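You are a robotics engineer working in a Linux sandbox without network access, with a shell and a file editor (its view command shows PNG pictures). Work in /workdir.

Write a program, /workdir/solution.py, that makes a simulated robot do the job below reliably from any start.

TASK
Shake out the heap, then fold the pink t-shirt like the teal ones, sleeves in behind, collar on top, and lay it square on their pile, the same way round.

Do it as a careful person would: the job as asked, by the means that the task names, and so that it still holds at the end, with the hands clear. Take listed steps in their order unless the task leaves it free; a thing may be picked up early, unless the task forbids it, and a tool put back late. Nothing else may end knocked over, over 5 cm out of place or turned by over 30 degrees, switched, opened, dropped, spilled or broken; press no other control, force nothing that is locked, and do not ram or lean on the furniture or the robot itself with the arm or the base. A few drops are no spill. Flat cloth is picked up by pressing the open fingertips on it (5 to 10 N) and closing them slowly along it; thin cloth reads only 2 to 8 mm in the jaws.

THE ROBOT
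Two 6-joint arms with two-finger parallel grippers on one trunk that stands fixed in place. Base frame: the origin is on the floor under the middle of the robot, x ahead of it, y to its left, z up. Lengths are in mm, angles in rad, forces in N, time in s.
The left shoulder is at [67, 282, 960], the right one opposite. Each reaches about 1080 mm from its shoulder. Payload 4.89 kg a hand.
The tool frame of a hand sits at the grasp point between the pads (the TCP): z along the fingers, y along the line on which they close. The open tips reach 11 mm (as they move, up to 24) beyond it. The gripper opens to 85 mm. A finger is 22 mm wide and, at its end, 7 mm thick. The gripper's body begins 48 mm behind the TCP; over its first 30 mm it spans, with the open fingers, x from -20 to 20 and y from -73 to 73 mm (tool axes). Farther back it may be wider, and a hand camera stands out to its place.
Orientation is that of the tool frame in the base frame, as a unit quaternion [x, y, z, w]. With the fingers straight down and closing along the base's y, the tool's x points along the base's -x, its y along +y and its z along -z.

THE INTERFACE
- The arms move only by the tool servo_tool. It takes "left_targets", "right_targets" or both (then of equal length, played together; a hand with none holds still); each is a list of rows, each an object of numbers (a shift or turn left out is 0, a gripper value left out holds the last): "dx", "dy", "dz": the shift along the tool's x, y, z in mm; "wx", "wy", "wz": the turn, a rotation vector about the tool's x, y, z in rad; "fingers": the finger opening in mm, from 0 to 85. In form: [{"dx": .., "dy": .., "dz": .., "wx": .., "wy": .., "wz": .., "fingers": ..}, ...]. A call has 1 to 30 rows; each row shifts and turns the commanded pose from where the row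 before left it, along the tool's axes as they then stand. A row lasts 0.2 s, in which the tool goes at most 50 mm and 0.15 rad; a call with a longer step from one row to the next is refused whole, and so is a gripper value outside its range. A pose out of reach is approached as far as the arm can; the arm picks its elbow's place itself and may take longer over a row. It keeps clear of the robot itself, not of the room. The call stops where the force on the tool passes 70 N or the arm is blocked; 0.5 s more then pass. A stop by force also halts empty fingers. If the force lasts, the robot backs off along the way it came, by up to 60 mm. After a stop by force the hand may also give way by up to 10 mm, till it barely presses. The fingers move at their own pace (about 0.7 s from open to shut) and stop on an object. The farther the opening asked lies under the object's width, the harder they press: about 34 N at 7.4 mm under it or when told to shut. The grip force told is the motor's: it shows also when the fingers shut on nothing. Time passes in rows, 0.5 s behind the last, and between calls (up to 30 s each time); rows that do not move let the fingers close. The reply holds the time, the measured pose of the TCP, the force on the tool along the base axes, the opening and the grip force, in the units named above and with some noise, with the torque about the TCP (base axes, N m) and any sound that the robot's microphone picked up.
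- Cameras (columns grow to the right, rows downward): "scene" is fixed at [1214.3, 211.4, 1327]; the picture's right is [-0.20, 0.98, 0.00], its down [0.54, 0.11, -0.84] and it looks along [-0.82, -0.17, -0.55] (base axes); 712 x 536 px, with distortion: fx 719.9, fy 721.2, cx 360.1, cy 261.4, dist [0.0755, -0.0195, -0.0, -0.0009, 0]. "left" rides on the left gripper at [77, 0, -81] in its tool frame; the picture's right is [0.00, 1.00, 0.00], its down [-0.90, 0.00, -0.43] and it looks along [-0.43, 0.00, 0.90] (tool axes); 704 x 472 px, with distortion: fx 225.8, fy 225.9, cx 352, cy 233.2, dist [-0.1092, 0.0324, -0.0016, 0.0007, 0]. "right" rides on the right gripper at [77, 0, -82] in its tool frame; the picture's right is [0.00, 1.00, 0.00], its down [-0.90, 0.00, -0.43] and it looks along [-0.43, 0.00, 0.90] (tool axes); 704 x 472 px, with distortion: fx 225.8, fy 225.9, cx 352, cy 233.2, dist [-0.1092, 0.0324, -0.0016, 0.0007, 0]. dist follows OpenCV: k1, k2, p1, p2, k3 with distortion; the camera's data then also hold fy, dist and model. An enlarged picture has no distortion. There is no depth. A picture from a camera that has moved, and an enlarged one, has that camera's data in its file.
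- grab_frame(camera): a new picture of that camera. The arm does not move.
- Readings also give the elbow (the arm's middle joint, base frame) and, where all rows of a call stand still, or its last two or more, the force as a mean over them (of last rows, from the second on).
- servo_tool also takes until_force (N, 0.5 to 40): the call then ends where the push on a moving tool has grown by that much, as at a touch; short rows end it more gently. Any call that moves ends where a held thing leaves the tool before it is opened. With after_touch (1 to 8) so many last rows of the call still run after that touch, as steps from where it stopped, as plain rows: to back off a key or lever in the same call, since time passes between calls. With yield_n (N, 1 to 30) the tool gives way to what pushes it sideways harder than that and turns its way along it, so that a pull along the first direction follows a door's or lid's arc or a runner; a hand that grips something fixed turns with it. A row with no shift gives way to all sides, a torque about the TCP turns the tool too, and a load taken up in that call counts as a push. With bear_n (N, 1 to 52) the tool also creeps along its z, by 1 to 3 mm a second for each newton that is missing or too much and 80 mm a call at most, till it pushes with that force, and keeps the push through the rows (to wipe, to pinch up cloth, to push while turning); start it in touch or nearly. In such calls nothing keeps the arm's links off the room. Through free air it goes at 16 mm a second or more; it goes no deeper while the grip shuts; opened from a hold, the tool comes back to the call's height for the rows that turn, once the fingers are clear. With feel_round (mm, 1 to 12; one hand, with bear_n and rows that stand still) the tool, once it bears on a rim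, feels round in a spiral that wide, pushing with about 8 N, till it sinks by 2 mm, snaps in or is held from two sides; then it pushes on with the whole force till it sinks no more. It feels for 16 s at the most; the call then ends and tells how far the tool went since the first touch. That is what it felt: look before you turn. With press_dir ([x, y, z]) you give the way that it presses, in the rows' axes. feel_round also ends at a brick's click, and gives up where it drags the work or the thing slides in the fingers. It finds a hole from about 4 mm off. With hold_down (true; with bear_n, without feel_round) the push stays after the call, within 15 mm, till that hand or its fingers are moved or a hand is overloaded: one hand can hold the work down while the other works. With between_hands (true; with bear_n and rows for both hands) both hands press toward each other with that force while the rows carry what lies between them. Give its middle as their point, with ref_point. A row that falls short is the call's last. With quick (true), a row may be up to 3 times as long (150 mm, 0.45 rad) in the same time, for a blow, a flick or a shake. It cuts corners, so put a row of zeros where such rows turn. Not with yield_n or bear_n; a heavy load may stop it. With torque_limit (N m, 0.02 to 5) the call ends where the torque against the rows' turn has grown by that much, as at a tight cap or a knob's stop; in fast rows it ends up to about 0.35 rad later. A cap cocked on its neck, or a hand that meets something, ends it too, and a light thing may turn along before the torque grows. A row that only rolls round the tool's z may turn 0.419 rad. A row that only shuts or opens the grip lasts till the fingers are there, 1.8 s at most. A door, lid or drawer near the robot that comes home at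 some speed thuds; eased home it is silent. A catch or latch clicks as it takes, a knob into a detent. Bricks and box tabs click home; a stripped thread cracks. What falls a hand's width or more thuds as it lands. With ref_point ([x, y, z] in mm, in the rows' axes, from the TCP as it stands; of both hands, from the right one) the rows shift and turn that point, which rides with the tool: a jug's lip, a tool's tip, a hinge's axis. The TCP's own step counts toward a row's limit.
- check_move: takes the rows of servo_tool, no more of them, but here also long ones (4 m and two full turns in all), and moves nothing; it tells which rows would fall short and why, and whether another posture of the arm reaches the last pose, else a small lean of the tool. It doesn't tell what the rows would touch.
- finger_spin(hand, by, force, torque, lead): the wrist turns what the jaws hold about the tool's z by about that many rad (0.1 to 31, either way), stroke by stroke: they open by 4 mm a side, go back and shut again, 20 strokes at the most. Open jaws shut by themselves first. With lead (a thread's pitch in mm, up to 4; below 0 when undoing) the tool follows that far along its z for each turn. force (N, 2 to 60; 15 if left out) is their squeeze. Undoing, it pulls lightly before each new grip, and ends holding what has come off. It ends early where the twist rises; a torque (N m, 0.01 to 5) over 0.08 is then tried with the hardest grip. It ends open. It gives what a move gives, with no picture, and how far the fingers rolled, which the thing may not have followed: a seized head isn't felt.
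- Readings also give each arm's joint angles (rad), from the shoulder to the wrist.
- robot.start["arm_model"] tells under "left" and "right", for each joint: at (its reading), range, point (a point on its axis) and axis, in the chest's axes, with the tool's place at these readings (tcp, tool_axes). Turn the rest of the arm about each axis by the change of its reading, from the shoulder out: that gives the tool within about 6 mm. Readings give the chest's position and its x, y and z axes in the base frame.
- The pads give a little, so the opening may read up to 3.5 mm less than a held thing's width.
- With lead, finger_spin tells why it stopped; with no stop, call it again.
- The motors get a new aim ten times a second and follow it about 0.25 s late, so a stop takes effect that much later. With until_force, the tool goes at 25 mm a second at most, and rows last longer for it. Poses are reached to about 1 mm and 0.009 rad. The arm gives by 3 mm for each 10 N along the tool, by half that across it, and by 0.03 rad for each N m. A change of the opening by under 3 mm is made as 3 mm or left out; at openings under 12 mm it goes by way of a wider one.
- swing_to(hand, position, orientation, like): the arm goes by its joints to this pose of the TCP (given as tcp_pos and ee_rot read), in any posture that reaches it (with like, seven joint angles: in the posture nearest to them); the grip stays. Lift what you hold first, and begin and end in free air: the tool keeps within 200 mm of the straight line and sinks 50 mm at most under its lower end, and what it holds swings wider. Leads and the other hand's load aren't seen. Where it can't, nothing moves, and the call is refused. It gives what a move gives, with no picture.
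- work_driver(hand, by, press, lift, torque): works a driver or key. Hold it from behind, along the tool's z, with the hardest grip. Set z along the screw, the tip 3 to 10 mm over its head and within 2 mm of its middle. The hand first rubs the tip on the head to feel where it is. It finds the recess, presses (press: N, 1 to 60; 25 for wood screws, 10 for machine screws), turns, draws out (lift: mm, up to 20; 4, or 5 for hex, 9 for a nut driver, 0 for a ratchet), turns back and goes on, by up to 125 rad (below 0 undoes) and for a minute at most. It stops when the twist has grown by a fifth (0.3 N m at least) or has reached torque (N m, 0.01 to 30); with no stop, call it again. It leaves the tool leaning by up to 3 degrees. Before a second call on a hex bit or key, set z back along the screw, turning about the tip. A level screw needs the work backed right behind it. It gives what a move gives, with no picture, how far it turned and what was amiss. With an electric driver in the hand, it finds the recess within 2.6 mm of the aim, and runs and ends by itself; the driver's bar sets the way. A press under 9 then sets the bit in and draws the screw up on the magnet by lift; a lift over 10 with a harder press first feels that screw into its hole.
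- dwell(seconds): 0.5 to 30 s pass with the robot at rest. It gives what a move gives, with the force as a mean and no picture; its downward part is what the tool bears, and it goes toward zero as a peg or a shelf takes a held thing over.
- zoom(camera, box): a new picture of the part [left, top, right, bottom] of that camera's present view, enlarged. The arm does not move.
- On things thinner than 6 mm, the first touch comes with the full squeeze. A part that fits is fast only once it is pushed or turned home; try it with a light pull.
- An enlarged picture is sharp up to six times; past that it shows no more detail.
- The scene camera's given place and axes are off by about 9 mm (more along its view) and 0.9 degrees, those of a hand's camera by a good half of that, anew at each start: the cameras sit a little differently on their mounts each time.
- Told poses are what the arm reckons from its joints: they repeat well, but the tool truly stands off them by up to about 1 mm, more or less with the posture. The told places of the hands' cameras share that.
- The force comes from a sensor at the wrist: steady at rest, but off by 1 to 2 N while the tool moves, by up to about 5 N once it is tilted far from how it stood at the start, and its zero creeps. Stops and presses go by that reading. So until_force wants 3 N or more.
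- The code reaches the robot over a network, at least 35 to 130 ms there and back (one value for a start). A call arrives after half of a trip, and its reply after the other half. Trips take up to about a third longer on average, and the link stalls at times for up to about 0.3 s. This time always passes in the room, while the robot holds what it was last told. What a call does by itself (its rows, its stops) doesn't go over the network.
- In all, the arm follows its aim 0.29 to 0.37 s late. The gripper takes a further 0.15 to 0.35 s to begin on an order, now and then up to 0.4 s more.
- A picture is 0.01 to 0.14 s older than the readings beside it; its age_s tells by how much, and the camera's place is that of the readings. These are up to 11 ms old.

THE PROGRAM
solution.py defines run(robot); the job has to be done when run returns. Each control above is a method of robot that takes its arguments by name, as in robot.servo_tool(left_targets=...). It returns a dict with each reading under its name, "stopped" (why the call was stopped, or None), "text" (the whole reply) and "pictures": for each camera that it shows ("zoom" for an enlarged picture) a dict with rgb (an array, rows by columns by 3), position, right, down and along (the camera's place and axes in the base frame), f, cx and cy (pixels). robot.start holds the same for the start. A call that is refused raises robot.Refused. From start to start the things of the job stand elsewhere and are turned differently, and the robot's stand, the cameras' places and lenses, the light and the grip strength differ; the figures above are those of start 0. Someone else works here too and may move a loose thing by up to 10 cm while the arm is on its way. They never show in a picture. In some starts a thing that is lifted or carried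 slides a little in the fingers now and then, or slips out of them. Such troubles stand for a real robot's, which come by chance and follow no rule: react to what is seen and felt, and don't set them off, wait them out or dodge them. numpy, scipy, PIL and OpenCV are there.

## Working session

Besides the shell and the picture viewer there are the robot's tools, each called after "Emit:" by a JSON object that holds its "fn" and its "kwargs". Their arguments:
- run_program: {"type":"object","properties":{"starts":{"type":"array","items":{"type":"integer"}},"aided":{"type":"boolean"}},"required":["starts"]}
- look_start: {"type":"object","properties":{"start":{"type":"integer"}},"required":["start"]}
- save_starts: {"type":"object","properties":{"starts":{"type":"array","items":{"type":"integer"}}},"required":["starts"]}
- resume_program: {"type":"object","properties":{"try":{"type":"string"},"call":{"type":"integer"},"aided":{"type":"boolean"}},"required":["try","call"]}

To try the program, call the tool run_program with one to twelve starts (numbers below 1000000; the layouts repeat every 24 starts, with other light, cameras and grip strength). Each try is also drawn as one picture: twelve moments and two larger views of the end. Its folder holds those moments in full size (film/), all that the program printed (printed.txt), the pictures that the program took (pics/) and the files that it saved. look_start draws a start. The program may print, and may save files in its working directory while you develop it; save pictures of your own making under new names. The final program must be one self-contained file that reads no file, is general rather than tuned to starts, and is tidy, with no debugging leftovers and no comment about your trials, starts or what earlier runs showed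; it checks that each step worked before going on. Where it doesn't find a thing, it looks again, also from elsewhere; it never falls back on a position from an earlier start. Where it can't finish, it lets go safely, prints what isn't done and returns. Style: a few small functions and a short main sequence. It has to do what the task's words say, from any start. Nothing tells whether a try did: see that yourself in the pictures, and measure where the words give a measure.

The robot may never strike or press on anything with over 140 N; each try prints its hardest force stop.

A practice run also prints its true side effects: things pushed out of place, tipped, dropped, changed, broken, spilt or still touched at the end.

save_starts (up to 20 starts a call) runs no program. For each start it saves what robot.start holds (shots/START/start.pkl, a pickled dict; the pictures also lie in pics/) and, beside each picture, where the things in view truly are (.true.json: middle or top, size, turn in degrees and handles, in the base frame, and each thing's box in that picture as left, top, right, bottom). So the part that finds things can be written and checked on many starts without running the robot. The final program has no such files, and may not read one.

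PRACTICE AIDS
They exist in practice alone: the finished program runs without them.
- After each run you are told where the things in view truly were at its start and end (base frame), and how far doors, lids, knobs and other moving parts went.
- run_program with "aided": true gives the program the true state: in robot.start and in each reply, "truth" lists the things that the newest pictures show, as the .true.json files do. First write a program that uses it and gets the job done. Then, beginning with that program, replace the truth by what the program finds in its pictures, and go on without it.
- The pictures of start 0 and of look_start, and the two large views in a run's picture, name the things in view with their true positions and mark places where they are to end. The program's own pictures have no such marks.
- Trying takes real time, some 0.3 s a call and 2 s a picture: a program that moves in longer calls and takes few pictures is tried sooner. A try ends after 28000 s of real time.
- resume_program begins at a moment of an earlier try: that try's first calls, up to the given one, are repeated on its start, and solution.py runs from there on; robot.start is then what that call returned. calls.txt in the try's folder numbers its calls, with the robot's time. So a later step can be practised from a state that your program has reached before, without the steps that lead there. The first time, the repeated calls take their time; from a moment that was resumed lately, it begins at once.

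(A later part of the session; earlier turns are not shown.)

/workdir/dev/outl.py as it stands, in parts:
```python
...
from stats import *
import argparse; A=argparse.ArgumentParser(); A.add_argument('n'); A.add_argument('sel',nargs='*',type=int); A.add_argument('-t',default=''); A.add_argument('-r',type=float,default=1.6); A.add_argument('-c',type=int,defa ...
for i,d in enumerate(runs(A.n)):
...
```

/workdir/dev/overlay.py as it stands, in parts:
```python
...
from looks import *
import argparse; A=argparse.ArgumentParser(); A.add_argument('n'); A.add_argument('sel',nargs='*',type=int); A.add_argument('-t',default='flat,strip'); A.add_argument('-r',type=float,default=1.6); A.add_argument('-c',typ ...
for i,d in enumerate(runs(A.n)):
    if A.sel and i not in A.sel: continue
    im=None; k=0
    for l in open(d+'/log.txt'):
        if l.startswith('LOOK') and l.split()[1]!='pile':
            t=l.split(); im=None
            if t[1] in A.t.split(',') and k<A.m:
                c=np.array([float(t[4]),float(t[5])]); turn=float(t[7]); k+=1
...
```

View /tmp/m.png

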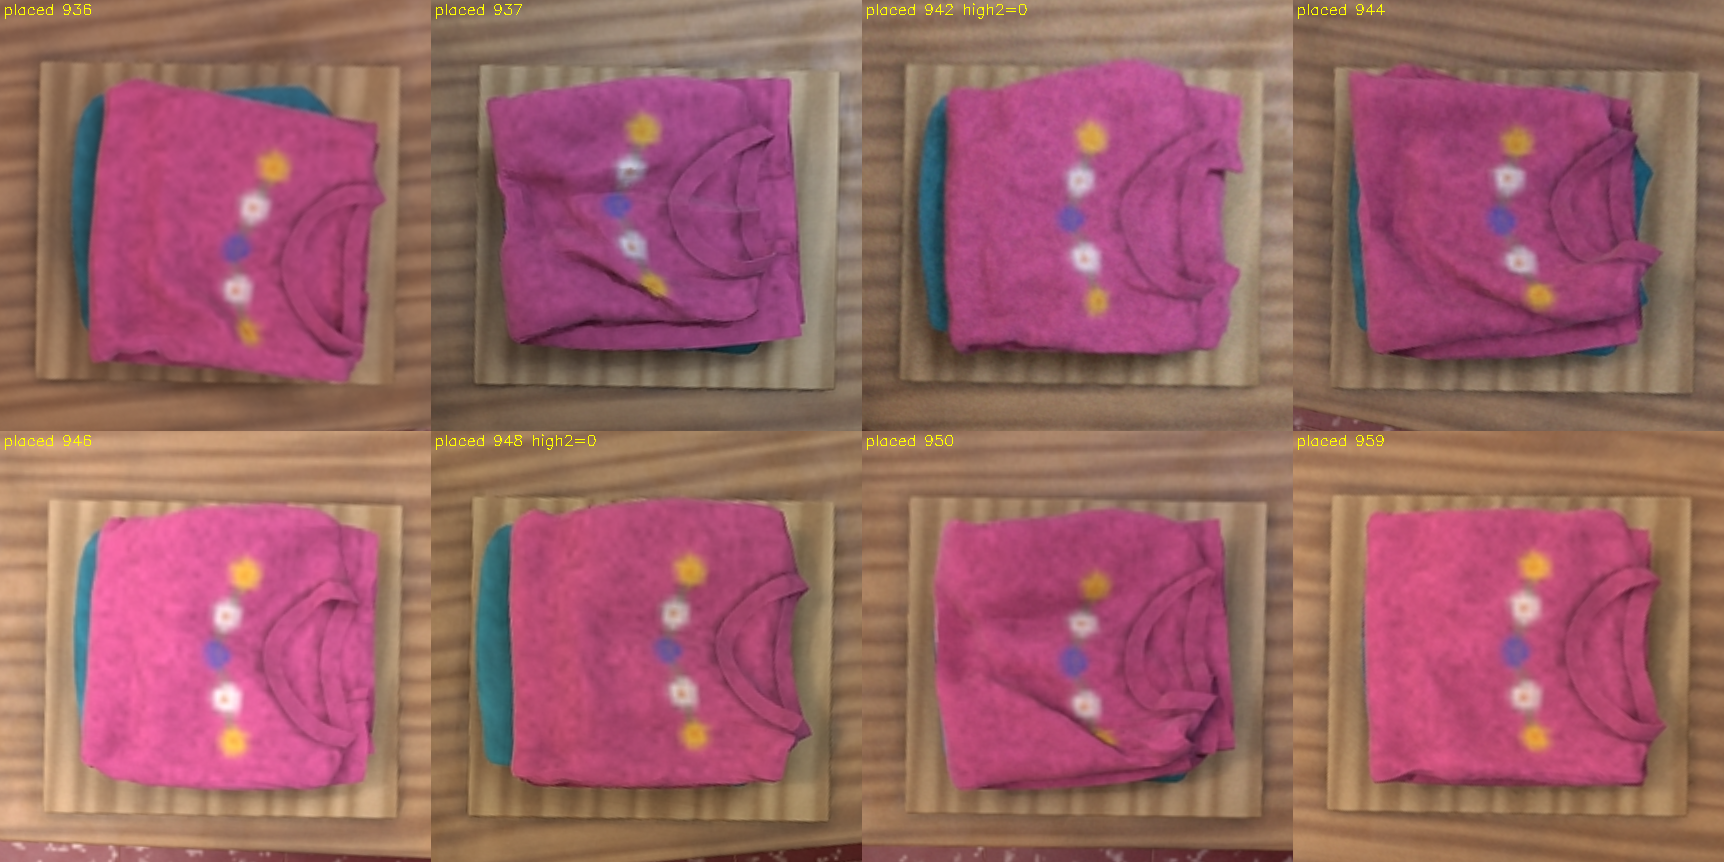

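View /workdir/runs/014_start950/film.png

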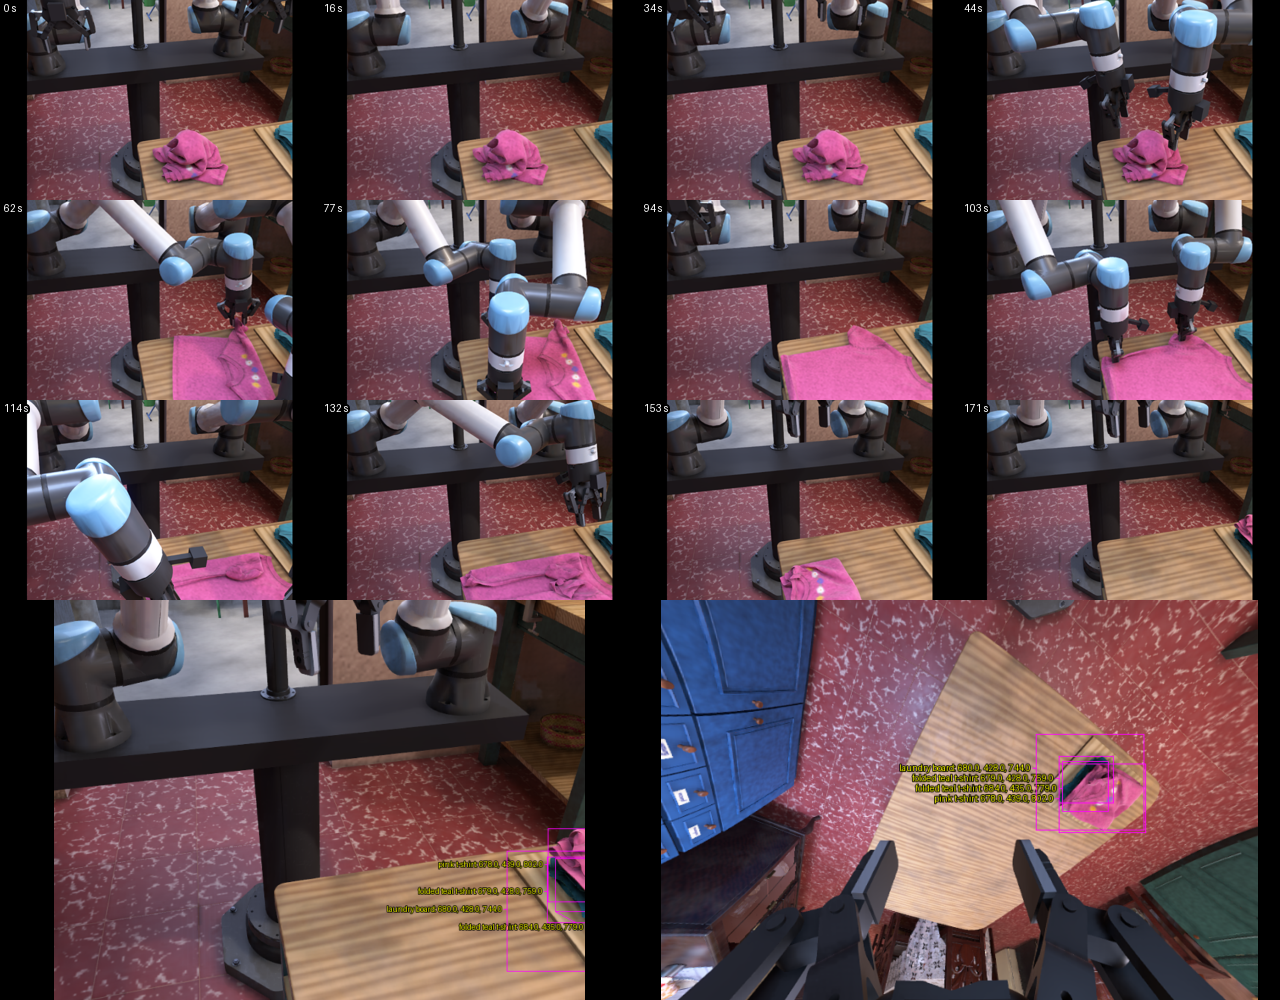

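```bash
cd /workdir; python - <<'E'
import re
s=open('dev/overlay.py').read()
s=s.replace("A=A.parse_args(); ims=[]","A.add_argument('-l',action='store_true'); A=A.parse_args(); ims=[]")
s=s.replace("    im=None; k=0\n","    im=None; k=0; T=[l for l in open(d+'/log.txt') if l.startswith('LOOK')]; last={l.split()[1]:l for l in T}\n").replace("and k<A.m:","and k<A.m and (not A.l or last[t[1]]==l):")
open('dev/overlay.py','w').write(s)
E
python dev/overlay.py 14 0 1 5 9 6 11 -t strip,again -l -c 4 -r 1.1 -H 230; for s in 936 937 944 950 946 959; do sed -n '/STEP fold_in_half/,/LOOK half/p' runs/014_start$s/log.txt | grep "MOVE\| rows 3 " | cut -c1-170; done
```

```text
MOVE cost 0.9 [('r', [624, 179], [802, -50], 'lean0.2', 'twist0.00'), ('l', [711, 264], [906, 12], 'lean0.2', 'twist0.00')]
93 t 157.4 dt90 rows 3 l:[715.1, 269.1, 767.8] F[-1.7, 1.9, 9.6] w2.0 g21.6 r:[620.4, 178.3, 768.3] F[-0.3, -0.5, 8.9] w5.9 g11.4 
MOVE cost 4.8 [('r', [786, 257], [785, -76], 'lean0.6', 'twist0.30'), ('l', [905, 249], [905, -69], 'lean0.0', 'twist0.00')]
79 t 137.0 dt64 rows 3 l:[905.9, 250.3, 769.3] F[-0.4, 0.7, 2.6] w2.0 g34.2 r:[773.4, 255.4, 769.9] F[1.1, 1.9, 1.2] w2.0 g37.1 stopped in row 3 (left hand): the held thi
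MOVE cost 2.9 [('r', [471, 508], [713, 335], 'lean0.6', 'twist0.30'), ('l', [537, 609], [787, 430], 'lean0.0', 'twist0.00')]
91 t 161.9 dt70 rows 3 l:[537.4, 610.4, 767.1] F[1.5, -1.1, 10.3] w5.2 g5.9 r:[467.0, 496.0, 768.6] F[0.8, 0.5, 12.4] w4.8 g16.5 
MOVE cost 2.0 [('r', [693, 234], [699, -67], 'lean0.4', 'twist0.30'), ('l', [818, 238], [823, -67], 'lean0.2', 'twist0.30')]
82 t 137.1 dt63 rows 3 l:[824.4, 241.5, 768.0] F[-0.5, -1.8, 10.9] w4.1 g3.0 r:[685.2, 233.4, 769.0] F[-1.0, 1.0, 9.1] w3.5 g22.0 
MOVE cost 1.6 [('r', [653, 199], [656, -127], 'lean0.4', 'twist0.30'), ('l', [781, 193], [784, -118], 'lean0.2', 'twist0.00')]
82 t 133.3 dt57 rows 3 l:[786.9, 195.4, 768.7] F[0.7, -0.3, 10.5] w2.8 g19.8 r:[645.1, 199.4, 769.4] F[-1.6, 0.9, 9.7] w2.4 g20.0 
MOVE cost 2.2 [('l', [616, -48], [628, -385], 'lean0.2', 'twist0.30'), ('r', [745, -54], [756, -370], 'lean0.2', 'twist0.00')]
88 t 146.8 dt54 rows 3 l:[612.5, -49.8, 768.9] F[-1.0, 2.3, 9.7] w2.4 g35.7 r:[752.5, -52.8, 768.3] F[-0.5, -2.3, 10.3] w0.0 g28.6 
92 t 152.0 dt39 rows 3 r:[751.4, -57.6, 768.6] F[0.1, 2.3, 11.7] w2.7 g35.5 
```

View /tmp/m.png

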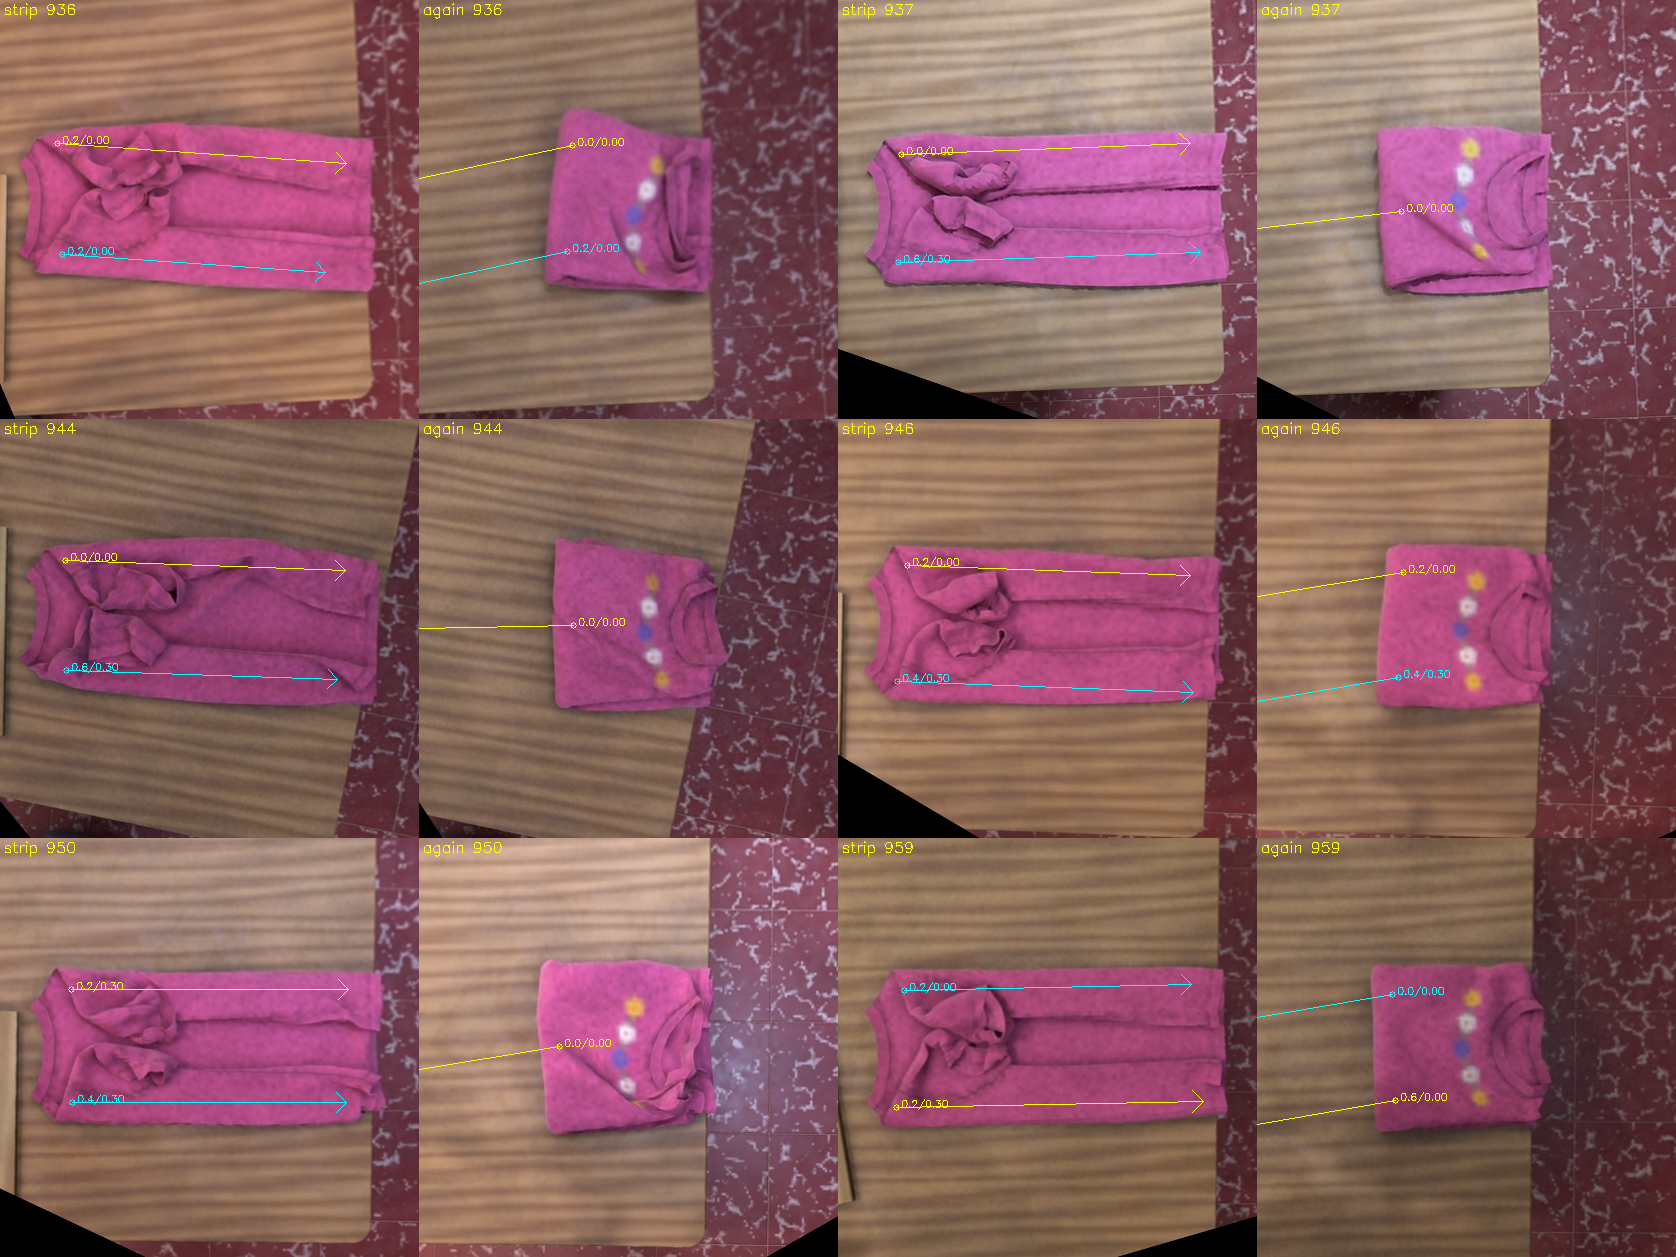

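```bash
cd /workdir; wc -l src/*; cat src/a_core.py src/b_plan.py
```

```text
  213 src/a_core.py
  106 src/b_plan.py
  110 src/c_see.py
  329 src/d_job.py
  326 src/e_steps.py
   62 src/z_dbg.py
 1146 total
"""Shakes out the pink T-shirt, folds it like the teal ones and lays it on their pile.

Lengths are in mm and angles in rad, in the robot's base frame.
"""
import contextlib
import heapq
import itertools

import cv2
import numpy as np
from scipy import ndimage
from scipy.spatial.transform import Rotation

HANDS = ("left", "right")
OTHER = {"left": "right", "right": "left"}
UP = np.array([0.0, 0.0, 1.0])

UPPER_ARM, FOREARM, WRIST_SIDE, WRIST_AHEAD, TOOL = 425.0, 392.0, 134.0, 100.0, 242.0
TIP = 24.5                                  # shut fingertips beyond the TCP
CAMERA = np.array([77.0, 0.0, -81.0])       # in the tool frame
VIEW = [150, 0, 550, 290]                   # the part of a hand's picture that the fingers leave free

HOVER = 130.0                               # empty hands travel this high over the table
HOLDING = 1.0                               # least opening with cloth in the jaws
LENGTH, BODY, SLEEVE = 395.0, 150.0, 235.0  # room that the open shirt needs: length and half widths
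BOARD = 36.0                                # room left round the pile for its board


class Trouble(Exception):
    """A step did not work."""


# ---------------------------------------------------------------- geometry

def norm(v):
    return np.linalg.norm(v, axis=-1)


def unit(v):
    return np.asarray(v, float) / np.maximum(norm(v), 1e-9)[..., None]


def heading(angle):
    return np.stack([np.cos(angle), np.sin(angle)], -1)


def bearing(v):
    return np.arctan2(v[..., 1], v[..., 0])


def across(v):
    """The level direction a quarter turn to the left of v."""
    return np.stack([-v[..., 1], v[..., 0]], -1)


def wrap(angle):
    return (angle + np.pi) % (2 * np.pi) - np.pi


def midway(values):
    return (values.min(0) + values.max(0)) / 2


class Frame:
    """Level coordinates: along a bearing from an origin, and aside to its left."""

    def __init__(self, origin, angle):
        self.origin, self.angle = np.asarray(origin, float), float(angle)
        self.axes = np.array([heading(angle), across(heading(angle))])

    def at(self, along, aside=0.0):
        return self.origin + np.stack(np.broadcast_arrays(along, aside), -1) @ self.axes

    def of(self, points):
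        return (points - self.origin) @ self.axes.T


# ---------------------------------------------------------------- arms

def tool_axes(pose):
    """A pose is the place of the shut fingertips, a yaw, and a level vector by which the fingers lean."""
    pose = np.asarray(pose, float)
    flat = pose.reshape(-1, 6)
    lean = Rotation.from_rotvec(np.c_[flat[:, 5], -flat[:, 4], np.zeros(len(flat))])
    turn = lean * Rotation.from_rotvec(np.outer(flat[:, 3], UP))
    return (turn.as_matrix() * [-1, 1, -1]).reshape(*pose.shape[:-1], 3, 3)


def moved(pose, level=(0, 0), up=0.0, lean=(0, 0)):
    return pose + np.r_[level, up, 0, lean]


class Arm:
    """Where an arm's links are at a pose, with the elbow up."""

    def __init__(self, start, hand):
        self.base = np.add(start["chest position"], start["arm_model"][hand]["point"][0])
        self.inward = -np.sign(self.base[1])

    def distance(self, point):
        return norm(point[..., :2] - self.base[:2])

    def azimuth(self, point):
        side = np.arcsin(WRIST_SIDE / np.maximum(self.distance(point), WRIST_SIDE))
        return bearing(point[..., :2] - self.base[:2]) - self.inward * side

    def upright(self, place, height):
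        return np.r_[place, height, self.azimuth(place), 0, 0]

    def swing(self, a, b, count):
        """Poses from a to b, round the arm's base."""
        poses = np.linspace(a, b, count)
        offsets = np.array([a[:2], b[:2]]) - self.base[:2]
        radii, angles = np.linspace(*norm(offsets), count), np.linspace(*bearing(offsets), count)
        poses[:, :2] = self.base[:2] + radii[:, None] * heading(angles)
        return poses

    def links(self, pose):
        """Returns the room to the nearest limit of the joints (mm) and spheres (x, y, z, r) round the links."""
        axes = tool_axes(pose)
        fingers = axes[..., 2]
        tcp = pose[..., :3] - TIP * fingers
        wrist = tcp - TOOL * fingers
        azimuth = self.azimuth(wrist)
        out = np.stack([np.cos(azimuth), np.sin(azimuth), 0 * azimuth], -1)
        pitch = np.cross(UP, out)
        side, ahead = self.inward * pitch, unit(np.cross(fingers, pitch))
        knuckle = wrist - WRIST_AHEAD * ahead
        span = knuckle - WRIST_SIDE * side - self.base
        cosine = (UPPER_ARM ** 2 + norm(span) ** 2 - FOREARM ** 2) / (2 * UPPER_ARM * norm(span))
        rise = np.arctan2(span[..., 2], (span * out).sum(-1)) + np.arccos(np.clip(cosine, -1, 1))
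        elbow = self.base + UPPER_ARM * (np.cos(rise)[..., None] * out + np.sin(rise)[..., None] * UP)
        roll = np.arctan2((axes[..., 1] * ahead).sum(-1), -(axes[..., 0] * ahead).sum(-1))
        room = np.min([UPPER_ARM + FOREARM - 12 - norm(span), (span * out).sum(-1) - 170,
                       200 * (2.95 - np.abs(roll)), 200 * (3.3 - np.abs(pose[..., 3] - azimuth))], axis=0)
        jaws, body = axes[..., 1], tcp - 65 * fingers
        parts = [(self.base + WRIST_SIDE * side, elbow + WRIST_SIDE * side, 5, 65),
                 (elbow, self.base + span, 6, 52),
                 (knuckle - 70 * side, knuckle - 15 * ahead, 2, 50),
                 (wrist + 10 * ahead, tcp - 110 * fingers, 4, 48),
                 (wrist - 25 * fingers, tcp + axes @ CAMERA, 2, np.array([48, 30])),
                 (body - 42 * jaws, body + 42 * jaws, 2, 28)]
        spheres = [np.concatenate([a + t * (b - a), np.full(a.shape[:-1] + (1,), r)], -1)
                   for a, b, n, radii in parts for t, r in zip(np.linspace(0, 1, n), np.broadcast_to(radii, n))]
        return room, np.stack(spheres, -2)


def gap(a, b):
    """Least distance between two sets of spheres."""
    p, q = a[..., :3], b[..., :3]
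    squares = (p * p).sum(-1)[..., :, None] + (q * q).sum(-1)[..., None, :] - 2 * p @ q.swapaxes(-1, -2)
    return (np.sqrt(np.abs(squares)) - a[..., :, None, 3] - b[..., None, :, 3]).min((-1, -2))


class Rig:
    """Moves the hands through poses in the base frame and keeps the newest readings."""

    def __init__(self, robot):
        self.robot, self.reading = robot, robot.start
        self.arm = {hand: Arm(robot.start, hand) for hand in HANDS}
        self.pose = {hand: self.measured(hand) for hand in HANDS}

    def measured(self, hand):
        axes = Rotation.from_quat(self.reading[hand + "_ee_rot"]).as_matrix()
        tcp, fingers = np.array(self.reading[hand + "_tcp_pos"]), axes[:, 2]
        pose = np.r_[tcp + TIP * fingers, 0.0, unit(fingers[:2]) * np.arccos(np.clip(-fingers[2], -1, 1))]
        upright = tool_axes(pose).T @ axes
        azimuth = self.arm[hand].azimuth(tcp - TOOL * fingers)
        pose[3] = azimuth + wrap(-np.arctan2(upright[1, 0], upright[0, 0]) - azimuth)
        return pose

    def holds(self, hand):
        return self.reading[hand + "_gripper_width"] >= HOLDING

    def push(self, hand):
        return self.reading[hand + "_ft_force"][2]

    def paths(self, ways, step, turn=0.14):
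        """Equally many poses for each hand, from where it is through its waypoints, in short enough steps."""
        ways = {hand: np.vstack([self.pose[hand], way]) for hand, way in ways.items()}
        legs = np.array([np.diff(way, axis=0) for way in ways.values()])
        rows = np.maximum((norm(legs[..., :3]) + TIP * norm(legs[..., 4:])) / step, norm(legs[..., 3:]) / turn)
        counts = np.ceil(rows.max(0) + 1e-6).astype(int)
        return {hand: np.vstack([np.linspace(a, b, n + 1)[1:] for a, b, n in zip(way, way[1:], counts)])
                for hand, way in ways.items()}

    def play(self, paths, fingers=None, **options):
        """Plays equally long lists of poses, one row each. Tells whether the hands got to their ends."""
        rows = {}
        for hand, path in paths.items():
            poses = np.vstack([self.pose[hand], path])
            axes = tool_axes(poses)
            shift = np.einsum("nij,ni->nj", axes[:-1], np.diff(poses[:, :3] - TIP * axes[..., 2], axis=0))
            turn = Rotation.from_matrix(axes[:-1].transpose(0, 2, 1) @ axes[1:]).as_rotvec()
            grip = {} if fingers is None else {"fingers": float(fingers)}
            rows[hand] = [dict(zip(("dx", "dy", "dz", "wx", "wy", "wz"), row), **grip)
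                          for row in np.c_[shift, turn].tolist()]
        for first in range(0, len(path), 30):
            targets = {hand + "_targets": rows[hand][first:first + 30] for hand in rows}
            self.reading = self.robot.servo_tool(**targets, **options)
            aims = {hand: np.array(path[first:first + 30][-1]) for hand, path in paths.items()}
            now = {hand: self.measured(hand) for hand in paths}
            if self.reading["stopped"] or any(norm(now[hand][:3] - aims[hand][:3]) > 12 for hand in paths):
                self.pose.update(now)
                return False
            self.pose.update(aims)
        return True

    def go(self, ways, step=45.0, **options):
        return self.play(self.paths(ways, step), **options)

    def dash(self, ways, **options):
        return self.play(self.paths(ways, 140.0, 0.42), quick=True, **options)


# ---------------------------------------------------------------- choosing postures and routes

TILTS = [(0, 0)] + [(tilt, side) for tilt in (0.2, 0.4, 0.6, 0.8, 1.0) for side in range(12)]
LEANS = np.array([tilt * heading(side * np.pi / 6) for tilt, side in TILTS])     # ahead and left of the yaw
LEVEL = np.array([side % 6 == 0 and tilt < 0.9 for tilt, side in TILTS])         # both fingertips equally high
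BENDS = np.square(LEANS[:, None] - LEANS).sum(-1)
OUT_OF_REACH = 100.0                                                             # cost of a way that can't be gone


def shortfall(margin):
    """Cost of a margin in mm: none from 30 mm on, prohibitive under zero."""
    return np.square(np.maximum(30 - margin, 0) / 30) + np.where(margin < 0, OUT_OF_REACH, 0)


def cheapest(costs):
    """The run of leans, one for each stop, with the least cost. The lean stays while a hand picks up or lets go."""
    total, back = costs[0], []
    for index, cost in enumerate(costs[1:], 1):
        options = total + (2 if 2 < index < len(costs) - 1 else 1e4) * BENDS
        back.append(options.argmin(1))
        total = options.min(1) + cost
    run = [total.argmin()]
    for choice in back[::-1]:
        run.append(choice[run[-1]])
    return total.min(), np.array(run[::-1])


class Way:
    """One hand's stops (x, y, z, yaw) with every lean that it might take at them.

    They are: above the cloth, on it open, on it shut, those of the carry, and above the last of these.
    """

    def __init__(self, arm, stops, floor, penalty):
        ahead = heading(stops[:, 3:])
        leans = LEANS[:, :1] * ahead + LEANS[:, 1:] * across(ahead)
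        self.arm, self.poses = arm, np.concatenate([stops[:, None].repeat(len(LEANS), 1), leans], -1)
        room, self.spheres = arm.links(self.poses)
        clearance = (self.spheres[..., 2] - self.spheres[..., 3] - floor(self.spheres[..., :2])).min(-1)
        self.costs = 0.6 * np.square(LEANS).sum(-1) + shortfall(room) + shortfall(2 * clearance - 10)
        self.costs[1] = np.where(LEVEL, self.costs[1] + penalty, np.inf)
        self.cost, self.run = cheapest(self.costs)

    def chosen(self, values, run):
        return values[np.arange(len(values)), run]

    def beside(self, other, other_run):
        """The cost of both ways and this one's leans, given the other's."""
        distance = gap(self.spheres, other.chosen(other.spheres, other_run)[:, None])
        cost, run = cheapest(self.costs + shortfall(distance))
        return cost + other.chosen(other.costs, other_run).sum(), run


def postures(ways):
    """The cost and the poses of the best of the ways that are offered for one hand or for each of two."""
    best = np.inf, ()
    for choice in sorted(itertools.product(*ways), key=lambda choice: sum(way.cost for way in choice))[:8]:
        cost, runs = sum(way.cost for way in choice), [way.run for way in choice]
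        if cost >= best[0]:
            break
        if len(choice) == 2:
            for turn in (0, 1, 0):
                cost, runs[turn] = choice[turn].beside(choice[1 - turn], runs[1 - turn])
        poses = [way.chosen(way.poses, run) for way, run in zip(choice, runs)]
        rooms, spheres = zip(*(way.arm.links(np.linspace(own[:-1], own[1:], 5)) for way, own in zip(choice, poses)))
        cost += shortfall(8 + min(np.min(rooms), gap(*spheres).min() if len(choice) == 2 else np.inf))
        if cost < best[0]:
            best = cost, poses
    return best


def detours(arm, pose):
    """Poses drawn back, swung outward or raised from a given one."""
    offset = pose[:2] - arm.base[:2]
    for back, outward, up in ((220, 0, 40), (0, 0.4, 0), (250, 0.6, 120), (60, 0, 220)):
        place = arm.base[:2] + max(norm(offset) - back, 430) * heading(bearing(offset) - arm.inward * outward)
        upright = arm.upright(place, pose[2] + up)
        upright[3] += np.clip(pose[3] - arm.azimuth(pose), -2.4, 2.4)
        yield upright if back else np.r_[upright[:4], Frame((0, 0), -arm.inward * outward).at(*pose[4:])]


def route(arms, starts, goals, margin):
    """The quickest list of poses for both hands by which they get to their goals and keep clear of each other."""
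    nodes = [np.array([starts[hand], goals[hand], *detours(arms[hand], starts[hand]),
                       *detours(arms[hand], goals[hand])]) for hand in HANDS]
    rows = [np.maximum(norm(n[:, None, :3] - n[:, :3]) / 130, norm(n[:, None, 3:] - n[:, 3:]) / 0.4) for n in nodes]
    links = [arms[hand].links(np.array([[arms[hand].swing(a, b, 25) for b in own] for a in own]))
             for hand, own in zip(HANDS, nodes)]
    (left_room, left), (right_room, right) = links
    least_gap = min(margin, *(gap(left[i, i, 0], right[i, i, 0]) - 2 for i in (0, 1)))
    usable = [room.min(-1) > min(0, room[0, 0, 0], room[1, 1, 0]) - 4 for room in (left_room, right_room)]
    queue, done = [(0.0, 0.0, [(0, 0)])], set()
    while queue:
        _, cost, steps = heapq.heappop(queue)
        (i, j), (before_i, before_j) = steps[-1], steps[-2:][0]
        if (i, j) in done or gap(left[before_i, i], right[before_j, j]).min() < least_gap:
            continue
        if (i, j) == (1, 1):
            return [{"left": nodes[0][i], "right": nodes[1][j]} for i, j in steps]
        done.add((i, j))
        for k, m in itertools.product(np.flatnonzero(usable[0][i]), np.flatnonzero(usable[1][j])):
            total = cost + 2 + max(rows[0][i, k], rows[1][j, m]) + 0.2 * (rows[0][i, k] + rows[1][j, m])
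            heapq.heappush(queue, (total + max(rows[0][k, 1], rows[1][m, 1]), total, steps + [(k, m)]))
    raise Trouble("the arms find no way round each other")
```

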